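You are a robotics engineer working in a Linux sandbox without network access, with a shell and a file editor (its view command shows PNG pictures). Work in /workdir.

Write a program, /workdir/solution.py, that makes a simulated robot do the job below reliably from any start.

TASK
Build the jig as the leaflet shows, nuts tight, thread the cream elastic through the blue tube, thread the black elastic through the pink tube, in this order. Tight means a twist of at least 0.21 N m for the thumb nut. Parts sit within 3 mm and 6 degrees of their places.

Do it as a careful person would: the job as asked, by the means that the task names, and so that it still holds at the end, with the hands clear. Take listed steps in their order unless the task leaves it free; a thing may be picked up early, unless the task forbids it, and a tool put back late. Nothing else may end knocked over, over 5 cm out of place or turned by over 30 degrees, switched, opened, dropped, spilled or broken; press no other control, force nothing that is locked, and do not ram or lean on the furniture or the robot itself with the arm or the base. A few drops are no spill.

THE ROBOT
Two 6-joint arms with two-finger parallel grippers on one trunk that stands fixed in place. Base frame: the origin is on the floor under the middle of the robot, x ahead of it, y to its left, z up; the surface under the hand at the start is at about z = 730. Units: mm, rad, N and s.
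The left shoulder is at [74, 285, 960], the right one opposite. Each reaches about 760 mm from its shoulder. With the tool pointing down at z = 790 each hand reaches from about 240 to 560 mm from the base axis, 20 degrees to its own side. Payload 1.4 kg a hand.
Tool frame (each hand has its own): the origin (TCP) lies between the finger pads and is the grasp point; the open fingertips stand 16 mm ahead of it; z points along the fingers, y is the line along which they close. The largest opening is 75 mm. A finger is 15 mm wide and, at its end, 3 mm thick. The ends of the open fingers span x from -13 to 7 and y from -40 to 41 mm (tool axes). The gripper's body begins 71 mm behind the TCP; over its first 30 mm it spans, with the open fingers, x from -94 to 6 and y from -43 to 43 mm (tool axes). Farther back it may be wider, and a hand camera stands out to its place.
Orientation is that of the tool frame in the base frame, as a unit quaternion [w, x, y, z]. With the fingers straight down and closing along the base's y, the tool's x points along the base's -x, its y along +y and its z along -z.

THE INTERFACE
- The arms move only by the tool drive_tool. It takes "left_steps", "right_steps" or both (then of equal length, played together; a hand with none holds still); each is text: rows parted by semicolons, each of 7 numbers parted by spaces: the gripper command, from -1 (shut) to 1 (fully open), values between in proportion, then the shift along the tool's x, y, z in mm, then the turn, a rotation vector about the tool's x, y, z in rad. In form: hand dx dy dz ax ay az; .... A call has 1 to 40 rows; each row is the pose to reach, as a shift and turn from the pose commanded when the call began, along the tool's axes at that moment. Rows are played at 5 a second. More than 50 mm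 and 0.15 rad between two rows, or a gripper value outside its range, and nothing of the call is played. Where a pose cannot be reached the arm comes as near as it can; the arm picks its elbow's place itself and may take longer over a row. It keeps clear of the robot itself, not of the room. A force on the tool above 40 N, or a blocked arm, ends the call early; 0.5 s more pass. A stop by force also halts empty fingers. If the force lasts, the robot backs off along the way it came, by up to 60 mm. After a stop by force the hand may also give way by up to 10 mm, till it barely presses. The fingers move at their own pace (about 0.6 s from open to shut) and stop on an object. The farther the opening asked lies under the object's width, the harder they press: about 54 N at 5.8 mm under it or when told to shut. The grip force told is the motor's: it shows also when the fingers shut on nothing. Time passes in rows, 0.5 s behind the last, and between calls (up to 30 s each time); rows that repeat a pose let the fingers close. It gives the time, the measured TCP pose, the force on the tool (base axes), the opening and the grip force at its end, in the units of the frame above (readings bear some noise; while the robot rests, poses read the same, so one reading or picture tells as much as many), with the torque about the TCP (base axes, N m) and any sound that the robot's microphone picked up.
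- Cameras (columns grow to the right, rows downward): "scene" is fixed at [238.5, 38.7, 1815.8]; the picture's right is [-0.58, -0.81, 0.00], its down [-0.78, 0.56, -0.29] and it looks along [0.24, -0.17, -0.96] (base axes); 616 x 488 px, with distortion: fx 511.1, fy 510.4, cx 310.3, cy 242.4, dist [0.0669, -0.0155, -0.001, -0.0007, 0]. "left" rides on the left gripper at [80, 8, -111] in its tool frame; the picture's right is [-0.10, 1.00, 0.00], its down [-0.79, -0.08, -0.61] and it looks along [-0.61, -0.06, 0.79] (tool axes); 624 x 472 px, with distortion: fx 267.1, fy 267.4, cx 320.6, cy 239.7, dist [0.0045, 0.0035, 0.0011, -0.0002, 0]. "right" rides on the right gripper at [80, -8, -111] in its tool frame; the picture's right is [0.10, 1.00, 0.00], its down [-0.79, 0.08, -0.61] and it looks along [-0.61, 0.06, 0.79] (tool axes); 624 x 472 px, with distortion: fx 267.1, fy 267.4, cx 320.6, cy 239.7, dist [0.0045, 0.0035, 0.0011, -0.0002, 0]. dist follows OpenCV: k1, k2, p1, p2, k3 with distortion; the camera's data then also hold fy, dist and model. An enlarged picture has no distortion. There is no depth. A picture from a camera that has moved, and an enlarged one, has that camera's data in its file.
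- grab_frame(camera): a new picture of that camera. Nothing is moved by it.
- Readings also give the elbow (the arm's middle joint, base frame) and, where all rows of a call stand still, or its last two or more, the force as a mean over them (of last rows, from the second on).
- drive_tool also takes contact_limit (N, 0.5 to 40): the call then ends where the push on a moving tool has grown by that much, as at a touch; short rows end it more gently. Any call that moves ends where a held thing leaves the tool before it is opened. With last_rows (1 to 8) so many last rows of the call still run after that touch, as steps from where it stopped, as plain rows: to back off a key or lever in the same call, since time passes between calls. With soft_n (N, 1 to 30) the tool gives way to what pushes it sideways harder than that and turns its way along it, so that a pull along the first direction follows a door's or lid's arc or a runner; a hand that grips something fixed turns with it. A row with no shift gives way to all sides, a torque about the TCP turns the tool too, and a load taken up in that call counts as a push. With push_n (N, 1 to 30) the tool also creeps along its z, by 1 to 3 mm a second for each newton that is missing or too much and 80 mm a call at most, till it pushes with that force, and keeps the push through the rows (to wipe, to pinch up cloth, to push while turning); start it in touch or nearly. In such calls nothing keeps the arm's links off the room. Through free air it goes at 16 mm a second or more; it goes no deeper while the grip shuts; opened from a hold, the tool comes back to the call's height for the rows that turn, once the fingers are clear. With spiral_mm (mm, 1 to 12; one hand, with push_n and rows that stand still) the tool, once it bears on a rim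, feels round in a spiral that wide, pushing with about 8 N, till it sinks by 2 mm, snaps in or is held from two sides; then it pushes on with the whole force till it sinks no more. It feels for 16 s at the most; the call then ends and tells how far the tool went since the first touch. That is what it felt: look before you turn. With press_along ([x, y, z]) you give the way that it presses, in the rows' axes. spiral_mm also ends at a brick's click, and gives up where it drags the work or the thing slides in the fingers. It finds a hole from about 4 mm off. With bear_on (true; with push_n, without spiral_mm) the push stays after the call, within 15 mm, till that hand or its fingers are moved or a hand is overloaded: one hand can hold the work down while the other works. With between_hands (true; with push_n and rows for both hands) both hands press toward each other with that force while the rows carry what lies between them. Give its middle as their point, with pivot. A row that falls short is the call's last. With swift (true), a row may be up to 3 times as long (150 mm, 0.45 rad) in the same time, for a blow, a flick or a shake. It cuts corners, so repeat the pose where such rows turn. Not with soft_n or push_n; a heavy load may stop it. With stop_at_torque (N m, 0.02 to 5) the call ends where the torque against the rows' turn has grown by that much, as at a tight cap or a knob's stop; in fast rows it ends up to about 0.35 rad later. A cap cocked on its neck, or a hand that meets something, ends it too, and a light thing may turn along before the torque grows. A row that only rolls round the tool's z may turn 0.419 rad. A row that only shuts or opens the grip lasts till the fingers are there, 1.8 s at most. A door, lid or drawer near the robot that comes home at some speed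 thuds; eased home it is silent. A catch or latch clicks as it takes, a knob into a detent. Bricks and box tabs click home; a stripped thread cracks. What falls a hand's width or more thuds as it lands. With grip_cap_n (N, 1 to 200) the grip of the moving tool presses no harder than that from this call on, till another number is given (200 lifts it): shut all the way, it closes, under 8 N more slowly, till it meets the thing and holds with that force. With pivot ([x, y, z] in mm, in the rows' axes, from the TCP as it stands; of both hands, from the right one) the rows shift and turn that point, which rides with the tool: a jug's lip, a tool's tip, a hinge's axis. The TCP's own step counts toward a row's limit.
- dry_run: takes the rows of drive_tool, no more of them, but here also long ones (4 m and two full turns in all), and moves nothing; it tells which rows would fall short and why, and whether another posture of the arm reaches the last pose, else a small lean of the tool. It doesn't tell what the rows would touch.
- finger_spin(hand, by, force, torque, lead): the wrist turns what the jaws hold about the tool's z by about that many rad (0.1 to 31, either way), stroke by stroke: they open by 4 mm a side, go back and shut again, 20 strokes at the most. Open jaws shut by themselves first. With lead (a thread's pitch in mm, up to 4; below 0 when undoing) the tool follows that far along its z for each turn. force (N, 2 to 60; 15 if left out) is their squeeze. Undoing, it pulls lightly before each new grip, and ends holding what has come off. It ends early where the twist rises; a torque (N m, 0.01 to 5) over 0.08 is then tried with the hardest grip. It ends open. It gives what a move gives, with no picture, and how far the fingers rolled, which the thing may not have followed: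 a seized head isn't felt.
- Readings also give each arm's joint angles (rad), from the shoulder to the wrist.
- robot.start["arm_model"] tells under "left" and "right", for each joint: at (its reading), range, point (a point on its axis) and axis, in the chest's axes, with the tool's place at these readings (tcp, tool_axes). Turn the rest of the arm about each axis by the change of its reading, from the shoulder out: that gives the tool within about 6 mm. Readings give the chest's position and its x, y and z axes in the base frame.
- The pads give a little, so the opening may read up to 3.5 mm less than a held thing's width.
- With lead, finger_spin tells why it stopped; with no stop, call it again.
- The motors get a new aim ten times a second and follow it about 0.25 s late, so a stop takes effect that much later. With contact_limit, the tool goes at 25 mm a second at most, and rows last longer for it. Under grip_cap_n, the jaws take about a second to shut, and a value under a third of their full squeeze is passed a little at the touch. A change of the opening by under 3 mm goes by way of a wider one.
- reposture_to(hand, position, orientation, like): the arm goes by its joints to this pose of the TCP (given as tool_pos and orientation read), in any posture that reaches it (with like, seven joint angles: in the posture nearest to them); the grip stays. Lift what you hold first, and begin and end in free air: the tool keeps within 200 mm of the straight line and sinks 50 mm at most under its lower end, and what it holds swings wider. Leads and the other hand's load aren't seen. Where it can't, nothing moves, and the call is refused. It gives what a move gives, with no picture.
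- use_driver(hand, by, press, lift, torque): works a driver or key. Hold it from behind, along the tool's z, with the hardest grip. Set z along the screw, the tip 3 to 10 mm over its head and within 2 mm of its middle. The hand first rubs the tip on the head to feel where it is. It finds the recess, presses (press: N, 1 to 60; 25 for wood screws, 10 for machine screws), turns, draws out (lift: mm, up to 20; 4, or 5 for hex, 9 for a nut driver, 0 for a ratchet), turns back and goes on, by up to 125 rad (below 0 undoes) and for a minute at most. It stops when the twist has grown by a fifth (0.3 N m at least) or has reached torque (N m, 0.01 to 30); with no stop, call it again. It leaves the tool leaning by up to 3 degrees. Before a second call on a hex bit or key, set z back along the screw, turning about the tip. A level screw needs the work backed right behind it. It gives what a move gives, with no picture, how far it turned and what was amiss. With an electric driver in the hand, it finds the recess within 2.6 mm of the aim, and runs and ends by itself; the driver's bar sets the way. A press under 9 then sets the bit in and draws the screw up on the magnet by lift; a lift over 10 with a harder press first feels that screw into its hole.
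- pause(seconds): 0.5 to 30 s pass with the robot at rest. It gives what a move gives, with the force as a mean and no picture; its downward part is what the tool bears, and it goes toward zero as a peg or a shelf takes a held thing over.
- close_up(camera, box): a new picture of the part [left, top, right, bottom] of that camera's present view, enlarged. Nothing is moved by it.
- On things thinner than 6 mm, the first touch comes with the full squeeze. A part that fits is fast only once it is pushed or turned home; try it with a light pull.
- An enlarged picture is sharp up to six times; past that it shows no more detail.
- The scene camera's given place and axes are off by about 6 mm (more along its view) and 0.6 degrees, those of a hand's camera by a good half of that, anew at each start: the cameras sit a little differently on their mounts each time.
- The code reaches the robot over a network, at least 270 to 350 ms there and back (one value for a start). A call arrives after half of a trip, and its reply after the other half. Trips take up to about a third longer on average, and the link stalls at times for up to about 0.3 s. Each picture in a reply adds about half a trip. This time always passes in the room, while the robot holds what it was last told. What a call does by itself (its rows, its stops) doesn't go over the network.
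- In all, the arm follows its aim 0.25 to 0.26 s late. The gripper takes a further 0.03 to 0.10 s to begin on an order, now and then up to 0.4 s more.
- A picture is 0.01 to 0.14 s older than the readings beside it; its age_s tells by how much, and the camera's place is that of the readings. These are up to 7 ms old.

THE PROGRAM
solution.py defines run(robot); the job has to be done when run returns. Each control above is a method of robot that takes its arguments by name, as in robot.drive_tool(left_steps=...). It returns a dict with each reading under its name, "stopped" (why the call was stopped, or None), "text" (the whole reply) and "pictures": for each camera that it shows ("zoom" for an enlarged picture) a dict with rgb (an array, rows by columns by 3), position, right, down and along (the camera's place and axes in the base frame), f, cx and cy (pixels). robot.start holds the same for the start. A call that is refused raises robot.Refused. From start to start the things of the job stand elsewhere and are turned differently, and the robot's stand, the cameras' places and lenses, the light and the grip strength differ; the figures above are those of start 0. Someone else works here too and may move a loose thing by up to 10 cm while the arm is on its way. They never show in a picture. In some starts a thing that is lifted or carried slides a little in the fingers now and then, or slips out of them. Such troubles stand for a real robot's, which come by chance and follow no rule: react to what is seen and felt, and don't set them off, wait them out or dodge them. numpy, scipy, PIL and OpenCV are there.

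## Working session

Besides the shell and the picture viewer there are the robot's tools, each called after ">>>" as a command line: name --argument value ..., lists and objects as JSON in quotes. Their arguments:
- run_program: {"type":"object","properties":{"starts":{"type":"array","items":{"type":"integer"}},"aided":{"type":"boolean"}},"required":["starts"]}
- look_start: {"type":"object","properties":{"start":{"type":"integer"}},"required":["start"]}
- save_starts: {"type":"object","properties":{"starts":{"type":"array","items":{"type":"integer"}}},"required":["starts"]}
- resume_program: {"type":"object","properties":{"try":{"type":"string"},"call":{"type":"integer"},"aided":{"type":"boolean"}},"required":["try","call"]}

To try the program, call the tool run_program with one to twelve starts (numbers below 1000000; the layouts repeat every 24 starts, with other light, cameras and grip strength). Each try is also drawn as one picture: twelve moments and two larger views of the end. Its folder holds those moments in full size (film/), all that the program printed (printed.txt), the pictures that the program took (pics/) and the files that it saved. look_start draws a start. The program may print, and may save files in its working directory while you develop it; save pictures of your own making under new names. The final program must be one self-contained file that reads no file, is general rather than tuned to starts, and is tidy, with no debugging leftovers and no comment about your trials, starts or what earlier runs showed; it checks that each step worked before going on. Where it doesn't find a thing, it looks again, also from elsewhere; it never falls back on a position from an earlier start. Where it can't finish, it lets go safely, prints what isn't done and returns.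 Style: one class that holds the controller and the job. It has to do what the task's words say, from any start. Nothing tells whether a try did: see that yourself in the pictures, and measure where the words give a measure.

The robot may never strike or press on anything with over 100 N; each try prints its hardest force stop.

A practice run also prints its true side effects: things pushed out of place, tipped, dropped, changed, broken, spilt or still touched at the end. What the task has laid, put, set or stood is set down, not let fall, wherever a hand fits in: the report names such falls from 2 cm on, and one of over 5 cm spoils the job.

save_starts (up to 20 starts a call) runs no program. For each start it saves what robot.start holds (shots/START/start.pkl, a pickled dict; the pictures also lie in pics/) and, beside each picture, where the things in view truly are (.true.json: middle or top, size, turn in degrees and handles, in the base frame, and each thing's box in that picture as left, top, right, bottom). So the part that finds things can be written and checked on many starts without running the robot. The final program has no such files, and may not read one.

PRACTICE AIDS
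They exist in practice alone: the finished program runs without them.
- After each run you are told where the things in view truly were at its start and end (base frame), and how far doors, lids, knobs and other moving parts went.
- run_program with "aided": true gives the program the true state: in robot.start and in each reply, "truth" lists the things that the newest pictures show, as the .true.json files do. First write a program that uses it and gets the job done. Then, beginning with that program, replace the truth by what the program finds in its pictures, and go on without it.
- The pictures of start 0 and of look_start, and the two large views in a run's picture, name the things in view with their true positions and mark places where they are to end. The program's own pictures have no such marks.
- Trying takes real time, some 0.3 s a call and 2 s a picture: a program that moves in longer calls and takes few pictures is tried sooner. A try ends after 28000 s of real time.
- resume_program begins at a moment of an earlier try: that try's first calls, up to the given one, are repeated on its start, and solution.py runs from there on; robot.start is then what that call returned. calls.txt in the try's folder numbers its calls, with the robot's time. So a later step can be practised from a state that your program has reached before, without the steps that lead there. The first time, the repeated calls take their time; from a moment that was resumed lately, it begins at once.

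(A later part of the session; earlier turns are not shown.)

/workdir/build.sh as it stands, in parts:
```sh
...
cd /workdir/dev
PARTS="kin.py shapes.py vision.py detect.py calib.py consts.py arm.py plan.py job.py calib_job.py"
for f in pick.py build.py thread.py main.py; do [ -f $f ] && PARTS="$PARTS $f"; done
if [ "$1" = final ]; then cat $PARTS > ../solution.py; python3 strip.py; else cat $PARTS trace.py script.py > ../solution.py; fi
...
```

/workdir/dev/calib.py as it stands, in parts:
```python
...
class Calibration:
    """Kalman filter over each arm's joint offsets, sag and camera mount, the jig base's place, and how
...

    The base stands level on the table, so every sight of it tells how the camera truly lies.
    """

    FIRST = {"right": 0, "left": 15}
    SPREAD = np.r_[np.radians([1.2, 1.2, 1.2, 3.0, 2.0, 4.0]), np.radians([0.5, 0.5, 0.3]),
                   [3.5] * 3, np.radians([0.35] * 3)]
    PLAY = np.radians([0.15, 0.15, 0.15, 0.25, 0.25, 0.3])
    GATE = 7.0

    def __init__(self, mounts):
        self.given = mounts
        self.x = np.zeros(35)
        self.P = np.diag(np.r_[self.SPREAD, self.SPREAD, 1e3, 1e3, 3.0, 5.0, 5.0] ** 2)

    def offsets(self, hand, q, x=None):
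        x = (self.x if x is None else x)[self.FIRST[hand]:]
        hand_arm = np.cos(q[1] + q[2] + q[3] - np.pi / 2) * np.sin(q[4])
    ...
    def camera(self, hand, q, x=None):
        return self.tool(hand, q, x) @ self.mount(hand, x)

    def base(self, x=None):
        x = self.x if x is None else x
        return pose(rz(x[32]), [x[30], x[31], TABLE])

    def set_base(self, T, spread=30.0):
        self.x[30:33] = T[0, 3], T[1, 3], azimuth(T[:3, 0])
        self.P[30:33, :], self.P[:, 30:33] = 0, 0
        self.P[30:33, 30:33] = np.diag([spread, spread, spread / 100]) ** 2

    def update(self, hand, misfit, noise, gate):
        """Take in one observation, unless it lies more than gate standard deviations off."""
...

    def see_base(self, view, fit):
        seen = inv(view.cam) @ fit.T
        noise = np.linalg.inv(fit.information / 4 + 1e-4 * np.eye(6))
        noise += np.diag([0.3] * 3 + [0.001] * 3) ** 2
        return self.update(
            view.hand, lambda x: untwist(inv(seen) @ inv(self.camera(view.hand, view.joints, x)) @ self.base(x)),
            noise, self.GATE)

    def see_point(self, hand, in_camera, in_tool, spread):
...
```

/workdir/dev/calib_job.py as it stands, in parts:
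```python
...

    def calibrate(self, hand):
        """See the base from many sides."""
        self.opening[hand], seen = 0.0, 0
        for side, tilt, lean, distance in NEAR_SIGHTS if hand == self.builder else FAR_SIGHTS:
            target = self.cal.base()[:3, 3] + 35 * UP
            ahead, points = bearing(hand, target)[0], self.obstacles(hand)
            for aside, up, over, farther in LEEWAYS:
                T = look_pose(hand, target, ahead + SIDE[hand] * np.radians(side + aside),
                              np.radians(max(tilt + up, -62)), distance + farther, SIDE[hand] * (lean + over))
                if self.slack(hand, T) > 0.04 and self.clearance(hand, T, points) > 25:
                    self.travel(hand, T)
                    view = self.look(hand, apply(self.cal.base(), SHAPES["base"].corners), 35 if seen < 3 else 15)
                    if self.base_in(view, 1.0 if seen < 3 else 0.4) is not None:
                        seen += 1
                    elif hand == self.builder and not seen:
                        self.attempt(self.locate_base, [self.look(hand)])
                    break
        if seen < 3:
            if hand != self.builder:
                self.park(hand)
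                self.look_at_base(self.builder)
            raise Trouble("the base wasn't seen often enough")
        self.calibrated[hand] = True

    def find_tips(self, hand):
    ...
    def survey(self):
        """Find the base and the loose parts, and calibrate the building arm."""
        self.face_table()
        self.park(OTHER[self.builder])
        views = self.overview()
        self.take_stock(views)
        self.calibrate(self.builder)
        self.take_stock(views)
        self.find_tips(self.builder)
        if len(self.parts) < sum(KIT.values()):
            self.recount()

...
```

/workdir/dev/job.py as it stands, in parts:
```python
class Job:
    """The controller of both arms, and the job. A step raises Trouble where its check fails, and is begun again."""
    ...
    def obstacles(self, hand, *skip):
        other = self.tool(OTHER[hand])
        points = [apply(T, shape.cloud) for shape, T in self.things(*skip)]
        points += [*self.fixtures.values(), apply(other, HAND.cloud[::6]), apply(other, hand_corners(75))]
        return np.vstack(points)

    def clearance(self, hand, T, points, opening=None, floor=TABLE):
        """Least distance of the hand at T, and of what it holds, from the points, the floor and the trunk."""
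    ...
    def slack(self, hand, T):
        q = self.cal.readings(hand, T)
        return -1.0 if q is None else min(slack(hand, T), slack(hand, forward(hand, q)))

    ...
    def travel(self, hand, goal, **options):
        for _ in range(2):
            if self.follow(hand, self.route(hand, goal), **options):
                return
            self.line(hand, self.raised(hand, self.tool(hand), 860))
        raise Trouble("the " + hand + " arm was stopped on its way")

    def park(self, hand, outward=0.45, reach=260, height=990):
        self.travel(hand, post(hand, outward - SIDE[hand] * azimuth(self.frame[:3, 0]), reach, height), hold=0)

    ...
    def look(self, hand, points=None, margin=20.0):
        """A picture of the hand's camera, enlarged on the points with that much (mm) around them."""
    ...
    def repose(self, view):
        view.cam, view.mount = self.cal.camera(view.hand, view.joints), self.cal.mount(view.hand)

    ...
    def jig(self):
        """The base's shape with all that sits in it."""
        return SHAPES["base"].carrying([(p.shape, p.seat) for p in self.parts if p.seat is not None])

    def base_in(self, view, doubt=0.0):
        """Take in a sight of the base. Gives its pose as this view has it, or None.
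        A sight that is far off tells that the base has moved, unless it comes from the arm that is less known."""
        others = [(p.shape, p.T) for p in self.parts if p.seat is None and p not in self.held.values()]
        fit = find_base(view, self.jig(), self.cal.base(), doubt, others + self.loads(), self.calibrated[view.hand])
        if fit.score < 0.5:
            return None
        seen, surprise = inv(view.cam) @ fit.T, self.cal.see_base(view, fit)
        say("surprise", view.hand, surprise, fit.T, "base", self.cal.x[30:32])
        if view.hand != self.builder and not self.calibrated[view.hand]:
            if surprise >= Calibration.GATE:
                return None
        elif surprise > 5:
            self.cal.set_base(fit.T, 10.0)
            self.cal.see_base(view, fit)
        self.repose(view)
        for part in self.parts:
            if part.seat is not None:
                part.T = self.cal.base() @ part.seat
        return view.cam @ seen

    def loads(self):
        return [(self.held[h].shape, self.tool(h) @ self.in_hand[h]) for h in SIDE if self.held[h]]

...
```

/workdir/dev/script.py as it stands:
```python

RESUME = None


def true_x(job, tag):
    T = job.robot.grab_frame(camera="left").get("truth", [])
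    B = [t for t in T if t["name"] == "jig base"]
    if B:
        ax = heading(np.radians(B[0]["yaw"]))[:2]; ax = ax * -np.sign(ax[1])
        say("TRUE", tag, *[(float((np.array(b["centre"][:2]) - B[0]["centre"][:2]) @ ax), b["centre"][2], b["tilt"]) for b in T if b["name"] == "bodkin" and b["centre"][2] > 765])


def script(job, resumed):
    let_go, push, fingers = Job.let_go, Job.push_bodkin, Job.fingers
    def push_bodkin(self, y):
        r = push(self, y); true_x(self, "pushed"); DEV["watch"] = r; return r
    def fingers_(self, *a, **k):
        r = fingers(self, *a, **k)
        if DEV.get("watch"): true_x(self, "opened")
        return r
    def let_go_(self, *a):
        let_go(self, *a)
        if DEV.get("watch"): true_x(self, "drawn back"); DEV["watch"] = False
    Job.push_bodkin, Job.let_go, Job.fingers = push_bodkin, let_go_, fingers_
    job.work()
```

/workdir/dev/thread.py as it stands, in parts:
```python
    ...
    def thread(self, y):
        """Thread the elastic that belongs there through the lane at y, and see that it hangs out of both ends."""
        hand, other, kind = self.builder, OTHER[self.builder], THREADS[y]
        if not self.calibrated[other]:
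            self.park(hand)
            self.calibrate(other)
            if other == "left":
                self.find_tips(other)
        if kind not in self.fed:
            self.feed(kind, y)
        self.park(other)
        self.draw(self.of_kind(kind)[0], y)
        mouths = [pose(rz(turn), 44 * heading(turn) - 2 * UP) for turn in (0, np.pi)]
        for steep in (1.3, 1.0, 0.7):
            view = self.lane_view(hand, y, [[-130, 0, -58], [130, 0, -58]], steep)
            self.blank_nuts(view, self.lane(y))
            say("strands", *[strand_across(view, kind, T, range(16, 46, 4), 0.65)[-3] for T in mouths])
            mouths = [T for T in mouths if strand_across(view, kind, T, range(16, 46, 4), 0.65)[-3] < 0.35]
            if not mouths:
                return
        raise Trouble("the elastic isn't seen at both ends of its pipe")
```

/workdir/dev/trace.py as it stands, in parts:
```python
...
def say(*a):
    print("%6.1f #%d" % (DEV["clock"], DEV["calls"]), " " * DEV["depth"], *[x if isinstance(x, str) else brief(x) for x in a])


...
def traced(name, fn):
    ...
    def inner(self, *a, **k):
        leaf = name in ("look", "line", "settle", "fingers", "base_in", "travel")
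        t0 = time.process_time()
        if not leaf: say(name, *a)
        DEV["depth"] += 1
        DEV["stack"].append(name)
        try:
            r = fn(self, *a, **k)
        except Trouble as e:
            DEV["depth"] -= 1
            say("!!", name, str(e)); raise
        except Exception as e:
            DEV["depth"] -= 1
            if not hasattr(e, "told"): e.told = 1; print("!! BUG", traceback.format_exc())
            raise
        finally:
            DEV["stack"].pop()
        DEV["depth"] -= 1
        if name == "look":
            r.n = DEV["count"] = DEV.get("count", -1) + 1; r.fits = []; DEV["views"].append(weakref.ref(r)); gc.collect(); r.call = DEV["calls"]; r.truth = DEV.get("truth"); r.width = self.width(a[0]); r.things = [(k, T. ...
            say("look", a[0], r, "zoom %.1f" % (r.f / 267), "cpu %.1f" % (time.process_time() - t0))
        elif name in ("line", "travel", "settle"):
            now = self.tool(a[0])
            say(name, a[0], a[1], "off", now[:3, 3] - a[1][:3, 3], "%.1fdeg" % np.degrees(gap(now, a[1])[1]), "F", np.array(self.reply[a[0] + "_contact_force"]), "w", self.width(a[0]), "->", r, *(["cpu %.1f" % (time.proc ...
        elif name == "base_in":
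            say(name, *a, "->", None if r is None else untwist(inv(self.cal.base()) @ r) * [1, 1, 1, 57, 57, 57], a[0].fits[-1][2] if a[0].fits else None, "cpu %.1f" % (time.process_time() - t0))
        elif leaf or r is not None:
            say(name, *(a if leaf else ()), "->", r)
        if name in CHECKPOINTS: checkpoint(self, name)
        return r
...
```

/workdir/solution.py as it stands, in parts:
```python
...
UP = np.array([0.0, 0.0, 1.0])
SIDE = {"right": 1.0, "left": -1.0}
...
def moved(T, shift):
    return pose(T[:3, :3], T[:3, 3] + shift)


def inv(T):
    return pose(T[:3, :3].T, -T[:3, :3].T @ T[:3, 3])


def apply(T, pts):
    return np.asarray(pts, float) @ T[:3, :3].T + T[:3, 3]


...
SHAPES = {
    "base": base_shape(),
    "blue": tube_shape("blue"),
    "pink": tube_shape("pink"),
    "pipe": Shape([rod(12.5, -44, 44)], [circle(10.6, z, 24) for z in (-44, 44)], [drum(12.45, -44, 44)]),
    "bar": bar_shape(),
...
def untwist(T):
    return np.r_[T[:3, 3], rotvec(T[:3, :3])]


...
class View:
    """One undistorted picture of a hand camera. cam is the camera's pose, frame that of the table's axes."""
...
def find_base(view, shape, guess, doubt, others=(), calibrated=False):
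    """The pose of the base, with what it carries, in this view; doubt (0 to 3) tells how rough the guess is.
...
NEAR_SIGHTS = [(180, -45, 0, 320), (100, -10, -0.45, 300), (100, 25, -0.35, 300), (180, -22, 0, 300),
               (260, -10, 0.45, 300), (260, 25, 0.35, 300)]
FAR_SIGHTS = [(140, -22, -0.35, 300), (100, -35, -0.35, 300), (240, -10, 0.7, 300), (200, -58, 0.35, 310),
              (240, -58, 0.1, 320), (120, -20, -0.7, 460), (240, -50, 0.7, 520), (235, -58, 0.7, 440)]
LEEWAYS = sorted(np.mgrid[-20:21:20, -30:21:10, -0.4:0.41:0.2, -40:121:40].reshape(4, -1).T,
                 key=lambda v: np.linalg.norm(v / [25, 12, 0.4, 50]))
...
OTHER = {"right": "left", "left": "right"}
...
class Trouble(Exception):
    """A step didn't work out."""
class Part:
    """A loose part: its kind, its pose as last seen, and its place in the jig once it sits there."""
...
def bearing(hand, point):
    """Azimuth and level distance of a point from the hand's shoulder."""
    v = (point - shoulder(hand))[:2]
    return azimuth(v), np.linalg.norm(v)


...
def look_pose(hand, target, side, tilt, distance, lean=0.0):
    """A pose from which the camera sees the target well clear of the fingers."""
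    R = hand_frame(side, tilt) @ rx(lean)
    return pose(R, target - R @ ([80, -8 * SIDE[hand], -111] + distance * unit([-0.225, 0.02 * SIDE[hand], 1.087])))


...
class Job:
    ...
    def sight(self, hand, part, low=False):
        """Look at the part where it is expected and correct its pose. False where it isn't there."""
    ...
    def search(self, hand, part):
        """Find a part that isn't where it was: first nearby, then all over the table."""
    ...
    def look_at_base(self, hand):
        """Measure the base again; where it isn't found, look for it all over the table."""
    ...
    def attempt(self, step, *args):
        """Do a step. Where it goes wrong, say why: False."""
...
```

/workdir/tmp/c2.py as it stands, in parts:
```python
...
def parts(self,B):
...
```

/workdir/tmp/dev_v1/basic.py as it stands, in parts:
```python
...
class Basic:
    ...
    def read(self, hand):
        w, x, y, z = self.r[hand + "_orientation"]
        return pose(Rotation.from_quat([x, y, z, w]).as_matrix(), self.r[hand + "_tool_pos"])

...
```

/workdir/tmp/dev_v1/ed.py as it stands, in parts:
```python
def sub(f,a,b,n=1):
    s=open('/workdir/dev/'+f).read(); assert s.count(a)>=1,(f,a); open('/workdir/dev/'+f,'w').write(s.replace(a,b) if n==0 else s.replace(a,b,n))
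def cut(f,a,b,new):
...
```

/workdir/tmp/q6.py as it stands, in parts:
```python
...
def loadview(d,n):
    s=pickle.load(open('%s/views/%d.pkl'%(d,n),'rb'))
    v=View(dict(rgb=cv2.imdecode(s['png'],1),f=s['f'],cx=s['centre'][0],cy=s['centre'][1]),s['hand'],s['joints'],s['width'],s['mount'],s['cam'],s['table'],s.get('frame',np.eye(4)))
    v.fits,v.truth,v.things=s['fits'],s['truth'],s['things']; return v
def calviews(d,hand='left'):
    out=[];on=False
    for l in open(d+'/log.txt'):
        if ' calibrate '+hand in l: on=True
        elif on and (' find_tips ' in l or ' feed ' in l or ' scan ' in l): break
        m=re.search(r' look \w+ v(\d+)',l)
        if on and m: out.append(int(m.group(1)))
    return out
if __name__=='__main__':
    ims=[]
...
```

```bash
cd /workdir; cp -r dev tmp/dev_v5; cd dev; python3 - <<'E'
from ed import *
sub('calib.py','''    GATE = 7.0
''','')
sub('calib.py','''    def see_base(self, view, fit):
        seen = inv(view.cam) @ fit.T
        noise = np.linalg.inv(fit.information / 4 + 1e-4 * np.eye(6))
        noise += np.diag([0.3] * 3 + [0.001] * 3) ** 2
        return self.update(
            view.hand, lambda x: untwist(inv(seen) @ inv(self.camera(view.hand, view.joints, x)) @ self.base(x)),
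            noise, self.GATE)
''','''    def sight(self, view, fit):
        """The observation that lies in a fit of the base: hand, misfit and noise."""
        hand, q, back = view.hand, view.joints, inv(fit.T) @ view.cam
        noise = np.linalg.inv(fit.information / 4 + 1e-4 * np.eye(6)) + np.diag([0.3] * 3 + [0.001] * 3) ** 2
        return hand, lambda x: untwist(back @ inv(self.camera(hand, q, x)) @ self.base(x)), noise

    def see_base(self, view, fit):
        return self.update(*self.sight(view, fit), 7.0)

    def sift(self, state, sights):
        """Begin again from an earlier state and take in only those sights that agree with each other. Gives these."""

        def discord(chosen):
            self.x, self.P = (v.copy() for v in state)
            return sum(self.update(*sight, np.inf) ** 2 for sight in chosen)

        while sights:
            fewer = min(([s for s in sights if s is not odd] for odd in sights), key=discord)
            if discord(fewer) > discord(sights) - 5.0 ** 2:
                return sights
            sights = fewer
        discord([])
        return []
''')
sub('job.py','''    def base_in(self, view, doubt=0.0):
        """Take in a sight of the base. Gives its pose as this view has it, or None.
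        A sight that is far off tells that the base has moved, unless it comes from the arm that is less known."""
        others = [(p.shape, p.T) for p in self.parts if p.seat is None and p not in self.held.values()]
        fit = find_base(view, self.jig(), self.cal.base(), doubt, others + self.loads(), self.calibrated[view.hand])
        if fit.score < 0.5:
            return None
        seen, surprise = inv(view.cam) @ fit.T, self.cal.see_base(view, fit)
        say("surprise", view.hand, surprise, fit.T, "base", self.cal.x[30:32])
        if view.hand != self.builder and not self.calibrated[view.hand]:
            if surprise >= Calibration.GATE:
                return None
        elif surprise > 5:
            self.cal.set_base(fit.T, 10.0)
            self.cal.see_base(view, fit)
        self.repose(view)
        for part in self.parts:
            if part.seat is not None:
                part.T = self.cal.base() @ part.seat
        return view.cam @ seen
''','''    def fit_base(self, view, doubt):
        others = [(p.shape, p.T) for p in self.parts if p.seat is None and p not in self.held.values()]
        fit = find_base(view, self.jig(), self.cal.base(), doubt, others + self.loads(), self.calibrated[view.hand])
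        return fit if fit.score >= 0.5 else None

    def base_in(self, view, doubt=0.0):
        """Take in a sight of the base; one that is far off tells that it has moved.
        Gives its pose as this view has it, or None."""
        fit = self.fit_base(view, doubt)
        if fit is None:
            return None
        seen, surprise = inv(view.cam) @ fit.T, self.cal.see_base(view, fit)
        say("surprise", view.hand, surprise, fit.T, "base", self.cal.x[30:32])
        if surprise > 5:
            self.cal.set_base(fit.T, 10.0)
            self.cal.see_base(view, fit)
        self.repose(view)
        self.reseat()
        return view.cam @ seen

    def reseat(self):
        for part in self.parts:
            if part.seat is not None:
                part.T = self.cal.base() @ part.seat
''')
sub('calib_job.py','''    def calibrate(self, hand):
        """See the base from many sides."""
        self.opening[hand], seen = 0.0, 0
        for side, tilt, lean, distance in NEAR_SIGHTS if hand == self.builder else FAR_SIGHTS:
            target = self.cal.base()[:3, 3] + 35 * UP
            ahead, points = bearing(hand, target)[0], self.obstacles(hand)
            for aside, up, over, farther in LEEWAYS:
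                T = look_pose(hand, target, ahead + SIDE[hand] * np.radians(side + aside),
                              np.radians(max(tilt + up, -62)), distance + farther, SIDE[hand] * (lean + over))
                if self.slack(hand, T) > 0.04 and self.clearance(hand, T, points) > 25:
                    self.travel(hand, T)
                    view = self.look(hand, apply(self.cal.base(), SHAPES["base"].corners), 35 if seen < 3 else 15)
                    if self.base_in(view, 1.0 if seen < 3 else 0.4) is not None:
                        seen += 1
                    elif hand == self.builder and not seen:
                        self.attempt(self.locate_base, [self.look(hand)])
                    break
        if seen < 3:
            if hand != self.builder:
                self.park(hand)
                self.look_at_base(self.builder)
            raise Trouble("the base wasn't seen often enough")
        self.calibrated[hand] = True
''','''    def tour(self, hand, places):
        """Bring the camera to each of these places about the base, or as near as there is room, and halt there."""
        self.opening[hand] = 0.0
        for side, tilt, lean, distance in places:
            target = self.cal.base()[:3, 3] + 35 * UP
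            ahead, points = bearing(hand, target)[0], self.obstacles(hand)
            for aside, up, over, farther in LEEWAYS:
                T = look_pose(hand, target, ahead + SIDE[hand] * np.radians(side + aside),
                              np.radians(max(tilt + up, -62)), distance + farther, SIDE[hand] * (lean + over))
                if self.slack(hand, T) > 0.04 and self.clearance(hand, T, points) > 25:
                    self.travel(hand, T)
                    yield apply(self.cal.base(), SHAPES["base"].corners)
                    break

    def calibrate_builder(self):
        """See the bare base from many sides."""
        hand, seen = self.builder, 0
        for corners in self.tour(hand, NEAR_SIGHTS):
            if self.base_in(self.look(hand, corners, 35 if seen < 3 else 15), 1.0 if seen < 3 else 0.4) is not None:
                seen += 1
            elif not seen:
                self.attempt(self.locate_base, [self.look(hand)])
        if seen < 3:
            raise Trouble("the base wasn't seen often enough")
        self.calibrated[hand] = True

    def calibrate_helper(self):
        """See the built jig from many sides. From afar it is easily misfitted, so the sights have to agree."""
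        hand, state, sights, agreed = OTHER[self.builder], (self.cal.x.copy(), self.cal.P.copy()), [], []
        for corners in self.tour(hand, FAR_SIGHTS):
            view = self.look(hand, corners, 35 if len(agreed) < 3 else 15)
            fit = self.fit_base(view, 1.0 if len(agreed) < 3 else 0.4)
            if fit is not None:
                sights.append(self.cal.sight(view, fit))
                agreed = self.cal.sift(state, sights)
                say("sift", [s in agreed for s in sights], fit.T, "%.2f" % fit.score, "base", self.cal.x[30:32])
        if len(agreed) < 3:
            self.cal.sift(state, [])
            self.park(hand)
            self.look_at_base(self.builder)
            raise Trouble("the jig wasn't seen often enough")
        self.reseat()
        self.calibrated[hand] = True
''')
sub('calib_job.py','''        self.calibrate(self.builder)
''','''        self.calibrate_builder()
''')
sub('thread.py','''            self.calibrate(other)
''','''            self.calibrate_helper()
''')
E
sed -i 's/\[s in agreed for s in sights\]/[int(any(s is a for a in agreed)) for s in sights]/' calib_job.py
grep -n "calibrate" trace.py script.py; cat strip.py; cd ..; cp solution.py tmp/keep.py; ./build.sh final; cp solution.py tmp/cand.py; cp tmp/keep.py solution.py; cmp solution.py tmp/final_v4.py
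cat > tmp/q7.py <<'E'
import sys,re,glob,pickle,time
sys.path.insert(0,'/workdir/dev')
exec(open('/workdir/tmp/cand.py').read())
np.set_printoptions(precision=1,suppress=True,linewidth=190)
def loadview(d,n):
    s=pickle.load(open('%s/views/%d.pkl'%(d,n),'rb'))
    v=View(dict(rgb=cv2.imdecode(s['png'],1),f=s['f'],cx=s['centre'][0],cy=s['centre'][1]),s['hand'],s['joints'],s['width'],s['mount'],s['cam'],s['table'],s.get('frame',np.eye(4)))
    v.fits,v.truth,v.things=s['fits'],s['truth'],s['things']; return v
def load(d):
    L=open(d+'/log.txt').read().split('\n'); cals=[i for i,l in enumerate(L) if re.search(r' calibrate (left|right)',l)]
    if len(cals)<2: return
    hands=[re.search(r' calibrate (left|right)',L[i]).group(1) for i in cals]
    k=[i for i,h in zip(cals,hands) if h!=hands[0]]
    if not k: return
    i0=k[0]; hand=OTHER[hands[0]]; out=[]
    for l in L[i0+1:]:
        if ' find_tips ' in l or ' feed ' in l or ' scan ' in l: break
        m=re.search(r' look '+hand+r' v(\d+)',l)
        if m: out.append(int(m.group(1)))
    cp=[re.search(r'CHECKPOINT \S+ (\d+)',l).group(1) for l in L[:i0] if 'CHECKPOINT' in l][-1]
    st=pickle.load(open('%s/state_%s.pkl'%(d,cp),'rb'))
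    job=Job.__new__(Job); job.__dict__.update(st); job.cal=Calibration.__new__(Calibration); job.cal.__dict__.update(st['cal']); job.parts=[]
    for e in st['parts']:
        p=Part(e['kind'],e['T']); p.__dict__.update(e); p.shape=SHAPES[p.kind]; job.parts.append(p)
    return job,hand,out
if __name__=='__main__':
  for d in sys.argv[1:]:
    r=load(d)
    if r is None: print(d,'-'); continue
    job,hand,ns=r; cal=job.cal; state=(cal.x.copy(),cal.P.copy()); sights=[]; agreed=[]; sc=[]; t=time.time(); views=[]
    for n in ns:
        v=loadview(d,n); job.repose(v); views.append(v)
        fit=job.fit_base(v,1.0 if len(agreed)<3 else 0.4)
        if fit is None: sc.append('--'); continue
        sights.append(cal.sight(v,fit)); agreed=cal.sift(state,sights); sc.append('%.2f'%fit.score)
    flags=[int(any(s is a for a in agreed)) for s in sights]
    x=cal.x.copy(); loo=[]
    for s in sights:
        cal.x,cal.P=(v.copy() for v in state)
        for a in agreed:
            if a is not s: cal.update(*a,np.inf)
        loo.append(cal.update(*s,0))
    f=cal.FIRST[hand]
    print(d[-12:],hand,' '.join(sc),flags,'loo',np.array(loo),'off',np.degrees(x[f:f+6]),'%.0fs'%(time.time()-t),flush=True)
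E
time python3 tmp/q7.py runs/051_start138 runs/051_start162 runs/051_start65 runs/040_start114
```

```text
trace.py:111:    job.__dict__.setdefault("calibrated", {"right": True, "left": False})
import ast,re
s=open('/workdir/solution.py').read(); L=s.split('\n')
drop=set()
for n in ast.walk(ast.parse(s)):
    if isinstance(n,ast.Expr) and isinstance(n.value,ast.Call) and getattr(n.value.func,'id','')=='say':
        drop|=set(range(n.lineno-1,n.end_lineno))
s='\n'.join(l for i,l in enumerate(L) if i not in drop)
s=re.sub(r'\n{4,}','\n\n\n',s)
ast.parse(s); open('/workdir/solution.py','w').write(s)
051_start138 left 0.62 0.71 0.74 0.76 0.58 0.74 0.78 0.79 [0, 1, 1, 1, 1, 1, 1, 1] loo [18.3  2.1  1.8  2.2  3.4  1.8  1.4  1.9] off [-0.   0.1  0.4 -0.1 -0.3 -1.4] 17s
051_start162 left 0.60 0.70 0.68 0.69 0.62 0.71 0.78 0.75 [0, 1, 1, 1, 1, 1, 1, 1] loo [12.   1.6  1.8  2.1  4.4  1.8  2.6  4.2] off [ 0.2 -0.4  1.2 -0.9 -0.2 -1. ] 22s
/051_start65 left 0.72 0.74 0.66 0.74 0.69 0.67 0.73 0.82 [1, 1, 0, 1, 1, 1, 1, 1] loo [1.3 1.  9.6 2.1 1.3 2.2 0.8 1. ] off [-1.2  0.2 -0.   2.5 -0.5  1.5] 16s
040_start114 left 0.56 0.72 0.64 0.78 0.59 0.70 0.82 0.76 [0, 1, 1, 1, 1, 1, 1, 1] loo [12.1  1.   2.2  3.   3.7  1.4  1.4  2.8] off [ 0.   0.2  0.5 -0.4 -0.3 -1.7] 21s
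real	1m16.360s
user	1m14.764s
sys	0m0.236s
```

```bash
cd /workdir; export OMP_NUM_THREADS=1 OPENBLAS_NUM_THREADS=1; (python3 tmp/q7.py runs/051_start{88,46,117,114,186,183,143} runs/040_start{108,109,110,112,115,116} > tmp/q7a.txt 2>&1 &) ; (python3 tmp/q7.py runs/042_start* runs/040_start{118,119} > tmp/q7b.txt 2>&1 &) ; cat runs/051_start143/printed.txt | tail; grep -n "screw_nut\|fit_bar\|CHECKPOINT" runs/051_start143/log.txt | head -40; sed -n 250,396p dev/build.py
```

```text
53:  55.3 #24   CHECKPOINT survey 24 MB 210
86:  84.2 #41   CHECKPOINT set_base_right 41 MB 210
243: 213.3 #110   CHECKPOINT lay_tube 110 MB 210
305: 260.1 #135   CHECKPOINT lay_tube 135 MB 210
321: 262.4 #137    CHECKPOINT lay_tube 137 MB 210
399: 313.9 #165   CHECKPOINT slide_pipe 165 MB 210
415: 316.9 #167    CHECKPOINT lay_tube 167 MB 210
493: 368.3 #197   CHECKPOINT slide_pipe 197 MB 210
494: 368.3 #197   fit_bar 34.50
568: 407.5 #219   CHECKPOINT fit_bar 219 MB 210
569: 407.5 #219   fit_bar -34.50
615: 444.0 #238   !! fit_bar the clamp bar slipped out of the fingers
619: 444.0 #238   fit_bar -34.50
798: 607.5 #322   CHECKPOINT fit_bar 322 MB 210
799: 607.5 #322   screw_nut 34.50
800: 607.5 #322    fit_bar 34.50
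814: 610.9 #324    CHECKPOINT fit_bar 324 MB 210
1012: 876.5 #412   CHECKPOINT screw_nut 412 MB 210
1013: 876.5 #412   screw_nut -34.50
1014: 876.5 #412    fit_bar -34.50
1028: 879.0 #414    CHECKPOINT fit_bar 414 MB 210
1235:1150.4 #505   CHECKPOINT screw_nut 505 MB 210
1428:1332.4 #589   CHECKPOINT thread 589 MB 210
1577:1448.5 #647   CHECKPOINT thread 647 MB 210

        for dither in (0, 0, 0.7, -0.7, 0, 1.4, -1.4, 0):
            base = self.aim_at_stud(hand, self.hover(hand, moved(over, 14 * UP), 0), over, aside + dither)
            self.nod(hand, height() + 9)
            if height() > -5:
                self.nod(hand, 3)
            for sweep in (0.035, -0.07, 0.035):
                if height() > -5:
                    self.nudge(hand, ROLL, sweep, 5)
                    say("swept", height(), np.array(self.reply[hand + "_contact_force"]))
            base = self.gauge(hand, over, False)
            if base is not None:
                sight = (self.tool(hand) @ self.in_hand[hand] - self.cal.camera(hand, self.joints(hand)))[:3, 3]
                x, y, above = self.off_line(hand, base, over, UP)
                say("result", np.r_[x, y, above], self.off_line(hand, base, over, sight))
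                if above < -3.5 and np.hypot(x, y) < 7:
                    if self.lower(hand, base, seat, np.linspace(height() + over[2, 3] - seat[2, 3], -2, 5)[1:]) < 6:
                        return
                else:
                    aside = np.clip(aside + 0.7 * (dither - self.off_line(hand, base, over, sight)[0]), -2.5, 2.5)
                if abs(above) > 1.5 and np.hypot(x, y) < 7:
                    # The stud's top, which the part rests on, tells how deep the part lies in the fingers.
                    slide = self.tool(hand)[:3, :3].T @ sight * -0.8 * above / sight[2]
                    self.in_hand[hand], aside = moved(self.in_hand[hand], slide), 0.0
            self.line(hand, moved(self.tool(hand), 26 * UP), step=9)
        raise Trouble("the " + NAMES[self.held[hand].kind] + " didn't go on its stud")

    def bar_seat(self, x):
        return pose(hand_frame(robot_side(self.cal.base())), [x, 0, 76.5])

    def square_bar(self, hand, part, seat):
        """Turn a bar that sits askew on its stud back in line, by shutting the fingers on it."""
        G, self.opening[hand] = self.cal.base() @ seat @ pose(None, [-22, 0, -13]), 36.0
        self.travel(hand, moved(G, 40 * UP))
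        self.follow(hand, [moved(G, z * UP) for z in (24, 10, 0)], hold=3)
        self.settle(hand, G)
        self.let_go(hand, self.fingers(hand, 0) + 8, 50 * UP)
        self.accept(part, seat)

    def fit_bar(self, x):
        """Set a clamp bar on the stud at x, across both pipes."""
        hand, seat = self.builder, self.bar_seat(x)
        part = self.seated("bar", seat)
        if part is None:
            part = self.take("bar")
            self.set_on_stud(hand, seat, 6)
            self.let_go(hand, self.width(hand) + 8, 50 * UP)
            self.accept(part, seat)
        elif gap(part.seat, seat)[1] > 0.08:
            self.square_bar(hand, part, seat)
        self.confirm(part, seat)

    def stroke(self, hand, start, span):
        """Roll the gripped nut on from the tool pose start. True once it is tight."""

        def turned():
            return wrap(azimuth(start[:3, 0]) - azimuth(self.tool(hand)[:3, 0]) - span / 2) + span / 2

        for _ in range(8):
            angle, felt = turned(), []
            if angle > span - 0.15:
                break
            rolls = np.linspace(angle, span, int((span - angle) / 0.13) + 2)[1:]
            if self.follow(hand, [start @ pose(rz(a)) for a in rolls], touching=True, stop_at_torque=0.25):
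                break
            angle = turned()
            while angle < span and (len(felt) < 3 or max(felt[-2:]) > 0.13):
                angle += 0.06
                self.follow(hand, [start @ pose(rz(angle))], touching=True, hold=3)
                felt.append(self.reply[hand + "_moment"][2])
                say("felt", angle, turned(), felt[-1])
                if len(felt) > 2 and min(felt[-3:]) > TIGHT:
                    return True
        return False

    def grip_nut(self, hand, part, end):
        """Shut the fingers on the nut with the wrist at one end (0 or -1) of its roll. Gives the roll's span."""
        for _ in range(4):
            grip = part.seat[:3, 3] + 14.8 * UP
            centre = apply(self.cal.base(), grip)
            G = pose(hand_frame(bearing(hand, centre)[0] + np.pi), centre)
            reach = [a for a in np.arange(-16, 17) * 0.11 if self.slack(hand, G @ pose(rz(a))) > 0.08]
            if len(reach) < 8:
                raise Trouble("the thumb nut is out of reach")
            self.opening[hand] = 54.0
            if gap(self.tool(hand), G)[0] > 15:
                self.travel(hand, moved(G, 35 * UP))
            now = wrap(azimuth(G[:3, 0]) - azimuth(self.tool(hand)[:3, 0]))
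            rolls = np.linspace(now, reach[end], int(abs(now - reach[end]) / 0.13) + 2)
            rises = [12] * len(rolls) + [6, 0]
            self.follow(hand, [moved(G, z * UP) @ pose(rz(a)) for a, z in zip([*rolls, rolls[-1], rolls[-1]], rises)])
            base = self.base_in(self.look(hand, apply(self.cal.base(), SHAPES["base"].corners), 0), 0.05)
            if base is not None:
                centre = apply(base, grip)
                centre[2] = max(centre[2], G[2, 3] - 1)
            if self.settle(hand, pose(G[:3, :3] @ rz(reach[end]), centre), 2.2, tries=2) < 6:
                if abs(self.fingers(hand, 0) - 29) < 5:
                    return reach[-1] - reach[0]
                self.fingers(hand, 54)
                break
            self.line(hand, moved(self.tool(hand), 35 * UP))
        raise Trouble("the thumb nut isn't between the fingers")

    def run_down(self, hand, part, seat):
        """Turn the nut down its stud, stroke by stroke, till it is tight."""
        for _ in range(20):
            span = self.grip_nut(hand, part, 0)
            tight = self.stroke(hand, self.tool(hand), span)
            self.fingers(hand, 54)
            self.accept(part, seat if tight else between(part.seat, seat, 0.15))
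            if tight:
                return self.line(hand, moved(self.tool(hand), 45 * UP), hold=0)
        raise Trouble("the thumb nut didn't get tight")

    def slacken(self, hand, part):
        span, start = self.grip_nut(hand, part, -1), self.tool(hand)
        self.follow(hand, [start @ pose(rz(-a)) for a in np.arange(0.1, span, 0.1)], touching=True)
        self.let_go(hand, 54, 45 * UP)

    def bar_askew(self, x):
        seat = self.bar_seat(x)
        bar = self.inspect(self.seated("bar", seat), seat)
        return bar is not None and gap(bar, seat)[1] > 0.09

    def screw_nut(self, x):
        """Set a thumb nut on the stud at x, hub down, and tighten it."""
        hand = self.builder
        seat = pose(hand_frame(robot_side(self.cal.base())) @ ry(np.pi), [x, 0, 89.7])
        part = self.seated("nut", seat)
        if part is None:
            self.fit_bar(x)
            part = self.take("nut")
            self.set_on_stud(hand, moved(seat, 7 * UP), 8)
            self.fingers(hand, 54)
            self.held[hand] = None
            self.accept(part, moved(seat, 7 * UP))
        else:
            self.expect(part, seat)
            if self.bar_askew(x):
                self.square_bar(hand, self.seated("bar", seat), self.bar_seat(x))
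        self.run_down(hand, part, seat)
        nut = self.inspect(part, seat)
        if nut is not None and nut[2, 3] > seat[2, 3] + 2.2:
            raise Trouble("the thumb nut isn't down on its bar")
        if self.bar_askew(x):
            self.slacken(hand, part)
            raise Trouble("the clamp bar has turned under its nut")
```

```bash
cd /workdir; sed -n '985,1012p;1195,1236p' runs/051_start143/log.txt | cut -c1-200; grep -n "inspect" runs/051_start143/log.txt | tail -12 | cut -c1-200; ls runs/051_start143/film; python3 - <<'E'
import pickle,glob
d='/workdir/runs/051_start143/views/'
ns=sorted(int(f.split('/')[-1][:-4]) for f in glob.glob(d+'*.pkl'))
last={}
for n in ns:
    s=pickle.load(open(d+'%d.pkl'%n,'rb'))
    t=s['truth']
    if n==ns[-1]: print(t)
E
```

```text
 868.7 #406      felt 1.13 1.05 0.39
 868.7 #406     stroke -> True
 870.1 #407     fingers right 54 -> 54.10
 871.3 #408     line right [380.3 -177.1 882.3|z 0.00 0.01 -1.00] off [4.2 1.4 3.3] 1.5deg F [ 0.  -0.6  0.1] w 54.10 -> True
 871.3 #408    run_down -> True
 871.3 #408    inspect nut@381,-177 [34.5 0.0 89.7|z 0.00 0.00 1.00]
 871.3 #408     viewpoint right [ 381.7 -191.2  819.7] 220 4.77 0.75
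 874.3 #409      travel right [375.9 -230.9 922.4|z 0.03 0.64 -0.77] off [-0.4 -3.1  0.4] 1.7deg F [ 2.  -1.1  0.3] w 54.10 -> None cpu 0.1
 874.3 #410     look right v96 zoom 1.9 cpu 0.1
 874.3 #410      surprise right 0.51 [382.8 -213.0 730.0|z -0.00 0.00 1.00] base [ 382.8 -211.9]
 874.3 #410     base_in v96 0.05 -> [-1.1  0.   0.  -0.1  0.1  0. ] fit(0.87 n45 c0.11 [382.8 -213.0 730.0|z -0.00 0.00 1.00]) cpu 0.1
 874.3 #410     seen_at v96 [382.8 -212.9 730.0|z -0.00 0.00 1.00] nut@381,-177 [34.5 0.0 89.7|z 0.00 0.00 1.00]
 874.3 #410      seen_at [np.float64(0.59), np.float64(0.58), np.float64(0.14), np.float64(0.18)] 51 [-0.1  0.   0.2  0.   0.  -0. ]
 874.3 #410     seen_at -> [34.5 0.1 89.9|z -0.00 -0.00 1.00]
 874.3 #410    inspect -> [34.5 0.1 89.9|z -0.00 -0.00 1.00]
 874.3 #410    bar_askew 34.50
 874.3 #410     inspect bar@380,-177 [34.5 0.0 76.5|z 0.00 0.00 -1.00]
 874.3 #410      viewpoint right [ 381.7 -191.2  806.5] 220 4.77 0.75
 876.5 #411       travel right [375.9 -230.9 909.2|z 0.03 0.64 -0.77] off [-0.6 -0.1  4.2] 1.4deg F [ 1.  -0.8 -0.7] w 54.10 -> None cpu 0.0
 876.5 #412      look right v97 zoom 1.8 cpu 0.1
 876.5 #412       surprise right 0.61 [383.1 -211.8 729.6|z -0.00 0.00 1.00] base [ 382.8 -211.9]
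 876.5 #412      base_in v97 0.05 -> [ 0.1 -0.3 -0.4 -0.1  0.1  0.1] fit(0.85 n46 c0.11 [383.1 -211.8 729.6|z -0.00 0.00 1.00]) cpu 0.1
 876.5 #412      seen_at v97 [383.1 -211.8 729.6|z -0.00 0.00 1.00] bar@380,-177 [34.5 0.0 76.5|z 0.00 0.00 -1.00]
 876.5 #412       seen_at [np.float64(0.89), np.float64(0.17), np.float64(0.21), np.float64(0.54), np.float64(0.06), np.float64(0.91), np.float64(0.11), np.float64(0.16), np.float64(0.12), np.float64(
 876.5 #412      seen_at -> [34.8 0.5 75.9|z 0.01 0.02 -1.00]
 876.5 #412     inspect -> [34.8 0.5 75.9|z 0.01 0.02 -1.00]
 876.5 #412    bar_askew -> False
 876.5 #412   CHECKPOINT screw_nut 412 MB 210
1124.8 #490       surprise right 0.75 [382.2 -211.3 729.8|z 0.00 -0.00 1.00] base [ 382.8 -211.8]
1124.8 #490      base_in v115 0.05 -> [ 0.6  0.5 -0.2  0.  -0.2  0. ] fit(0.78 n158 c0.38 [382.2 -211.3 729.8|z 0.00 -0.00 1.00]) cpu 0.1
1124.8 #490      settle right [384.1 -246.0 835.3|z 0.00 0.00 -1.00] off [ 0.3  0.6 -0.2] 0.5deg F [0.1 0.2 1.6] w 53.80 -> 0.79
1126.8 #491      fingers right 0 -> 28.80
1126.8 #491     grip_nut -> 3.52
1126.8 #491     stroke right [385.3 -245.4 834.8|z 0.01 0.01 -1.00] 3.52
1130.6 #492        TEXT drive_tool stopped in row 12 (right hand): the torque grew by the amount asked; the commanded pose is now the measured one
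1132.2 #493      felt 1.19 1.13 0.18
1133.8 #494      felt 1.25 1.18 0.31
1135.5 #495      felt 1.31 1.24 0.34
1137.1 #496      felt 1.37 1.30 0.27
1138.7 #497      felt 1.43 1.36 0.34
1140.3 #498      felt 1.49 1.41 0.39
1141.9 #499      felt 1.55 1.46 0.47
1141.9 #499     stroke -> True
1143.3 #500     fingers right 54 -> 53.90
1144.5 #501     line right [385.7 -247.0 879.6|z 0.00 0.01 -1.00] off [4.7 0.5 3. ] 1.2deg F [-0.2  0.4  0.1] w 53.90 -> True
1144.5 #501    run_down -> True
1144.5 #501    inspect nut@385,-246 [-34.5 0.0 89.7|z 0.00 0.00 1.00]
1144.5 #501     viewpoint right [ 383.9 -232.5  819.7] 220 4.65 0.75
1147.3 #502      travel right [404.1 -264.7 923.2|z -0.01 0.55 -0.83] off [-1.  -2.6  5.6] 1.4deg F [-0.7  0.7 -0.4] w 53.90 -> None cpu 0.1
1147.3 #503     look right v116 zoom 2.7 cpu 0.1
1147.3 #503      surprise right 0.96 [381.0 -212.4 729.4|z 0.01 0.00 1.00] base [ 382.8 -211.8]
1147.3 #503     base_in v116 0.05 -> [-0.5  1.7 -0.6  0.4  0.1 -0.1] fit(0.78 n139 c0.33 [381.0 -212.4 729.4|z 0.01 0.00 1.00]) cpu 0.1
1147.3 #503     seen_at v116 [381.0 -212.4 729.4|z 0.01 0.00 1.00] nut@385,-246 [-34.5 0.0 89.7|z 0.00 0.00 1.00]
1147.3 #503      seen_at [np.float64(0.7), np.float64(0.41), np.float64(0.23), np.float64(0.22)] 56 [-0.1 -0.  -0.7  0.  -0.  -0. ]
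1147.3 #503     seen_at -> [-34.5 0.1 89.0|z -0.00 0.00 1.00]
1147.3 #503    inspect -> [-34.5 0.1 89.0|z -0.00 0.00 1.00]
1147.3 #503    bar_askew -34.50
1147.3 #503     inspect bar@384,-247 [-34.5 0.0 76.5|z 0.00 0.00 -1.00]
1147.3 #503      viewpoint right [ 383.9 -232.5  806.5] 220 4.65 0.75
1150.4 #504       travel right [373.3 -271.3 909.2|z 0.11 0.63 -0.77] off [-2.1 -1.2 -3.8] 1.8deg F [ 3.  -0.5 -0.7] w 53.90 -> None cpu 0.1
1150.4 #505      look right v117 zoom 2.4 cpu 0.1
1150.4 #505       surprise right 1.24 [383.2 -212.7 729.9|z -0.00 -0.00 1.00] base [ 382.7 -211.8]
1150.4 #505      base_in v117 0.05 -> [-0.8 -0.4 -0.1 -0.  -0.3 -0.3] fit(0.78 n120 c0.30 [383.2 -212.7 729.9|z -0.00 -0.00 1.00]) cpu 0.1
1150.4 #505      seen_at v117 [383.2 -212.6 729.9|z -0.00 -0.00 1.00] bar@384,-247 [-34.5 0.0 76.5|z 0.00 0.00 -1.00]
1150.4 #505       seen_at [np.float64(0.89), np.float64(0.24), np.float64(0.27), np.float64(0.52), np.float64(0.25), np.float64(0.24), np.float64(0.27), np.float64(0.19), np.float64(0.23), np.float64(
1150.4 #505      seen_at -> [-34.8 0.4 75.1|z -0.00 0.00 -1.00]
1150.4 #505     inspect -> [-34.8 0.4 75.1|z -0.00 0.00 -1.00]
1150.4 #505    bar_askew -> False
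1150.4 #505   CHECKPOINT screw_nut 505 MB 210
1150.4 #505   thread -45.00
803: 607.5 #322       inspect bar@380,-178 [34.5 0.0 76.5|z 0.00 0.00 -1.00]
812: 610.9 #324       inspect -> [34.9 0.5 76.6|z 0.02 -0.00 -1.00]
990: 871.3 #408    inspect nut@381,-177 [34.5 0.0 89.7|z 0.00 0.00 1.00]
999: 874.3 #410    inspect -> [34.5 0.1 89.9|z -0.00 -0.00 1.00]
1001: 874.3 #410     inspect bar@380,-177 [34.5 0.0 76.5|z 0.00 0.00 -1.00]
1010: 876.5 #412     inspect -> [34.8 0.5 75.9|z 0.01 0.02 -1.00]
1017: 876.5 #412       inspect bar@384,-247 [-34.5 0.0 76.5|z 0.00 0.00 -1.00]
1026: 879.0 #414       inspect -> [-34.8 0.8 75.7|z 0.00 -0.01 -1.00]
1213:1144.5 #501    inspect nut@385,-246 [-34.5 0.0 89.7|z 0.00 0.00 1.00]
1222:1147.3 #503    inspect -> [-34.5 0.1 89.0|z -0.00 0.00 1.00]
1224:1147.3 #503     inspect bar@384,-247 [-34.5 0.0 76.5|z 0.00 0.00 -1.00]
1233:1150.4 #505     inspect -> [-34.8 0.4 75.1|z -0.00 0.00 -1.00]
00_0s.png
01_55s.png
02_95s.png
03_158s.png
04_221s.png
05_346s.png
06_478s.png
07_694s.png
08_817s.png
09_1012s.png
10_1188s.png
11_1454s.png
[{'name': 'jig base', 'centre': [401.0, -214.0, 782.0], 'size': [130.0, 160.0, 104.0], 'yaw': 93.0, 'tilt': 0, 'foot_top_z': [730.0, 834.0]}, {'name': 'bunched blue tube', 'centre': [446.0, -210.0, 788.0], 'size': [45.0, 45.0, 48.0], 'yaw': -177.0, 'tilt': 90, 'foot_top_z': [763.0, 812.0]}, {'name': 'guide pipe', 'centre': [446.0, -211.0, 788.0], 'size': [25.0, 25.0, 88.0], 'yaw': 3.0, 'tilt': 90, 'foot_top_z': [773.0, 802.0]}, {'name': 'clamp bar', 'centre': [402.0, -249.0, 806.0], 'size': [16.0, 125.0, 12.0], 'yaw': 93.0, 'tilt': 0, 'foot_top_z': [799.0, 812.0]}, {'name': 'bunched pink tube', 'centre': [356.0, -216.0, 788.0], 'size': [45.0, 45.0, 48.0], 'yaw': -176.0, 'tilt': 90, 'foot_top_z': [757.0, 818.0]}, {'name':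 'guide pipe', 'centre': [356.0, -216.0, 787.0], 'size': [25.0, 25.0, 88.0], 'yaw': -177.0, 'tilt': 90, 'foot_top_z': [773.0, 802.0]}, {'name': 'clamp bar', 'centre': [398.0, -180.0, 806.0], 'size': [16.0, 125.0, 12.0], 'yaw': -85.0, 'tilt': 0, 'foot_top_z': [799.0, 812.0]}, {'name': 'thumb nut', 'centre': [399.0, -180.0, 820.0], 'size': [30.0, 30.0, 16.0], 'yaw': -102.0, 'tilt': 0, 'foot_top_z': [812.0, 828.0]}, {'name': 'thumb nut', 'centre': [403.0, -249.0, 819.0], 'size': [30.0, 30.0, 16.0], 'yaw': -47.0, 'tilt': 0, 'foot_top_z': [811.0, 828.0]}, {'name': 'cream elastic', 'centre': [449.0, -209.0, 764.0], 'corners': [[457.0, -312.0, 744.0], [457.0, -312.0, 744.0], [455.0, -110.0, 731.0], [455.0, -110.0, 731.0]], 'top_z': 781.0}, {'name': 'blue tube', 'top': [446.0, -210.0, 788.0], 'size': [21.0, 21.0], 'yaw': -177.0}, {'name': 'black elastic', 'centre': [360.0, -212.0, 763.0], 'corners': [[363.0, -313.0, 743.0], [369.0, -114.0, 731.0], [369.0, -114.0, 731.0], [363.0, -313.0, 743.0]], 'top_z': 780.0}, {'name': 'pink tube', 'top': [356.0, -216.0, 788.0], 'size': [21.0, 21.0], 'yaw': -176.0}, {'name': 'bodkin', 'centre': [367.0, -389.0, 743.0], 'size': [150.0, 8.0, 5.0], 'yaw': -87.0, 'tilt': 1, 'foot_top_z': [739.0, 746.0]}, {'name': 'bodkin', 'centre': [460.0, -387.0, 742.0], 'size': [150.0, 8.0, 5.0], 'yaw': -87.0, 'tilt': 2, 'foot_top_z': [736.0, 747.0]}, {'name': 'leaflet', 'centre': [733.0, -84.0, 863.0], 'size': [420.0, 193.0, 265.0], 'yaw': -98.0, 'tilt': 0, 'foot_top_z': [730.0, 995.0]}]
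```

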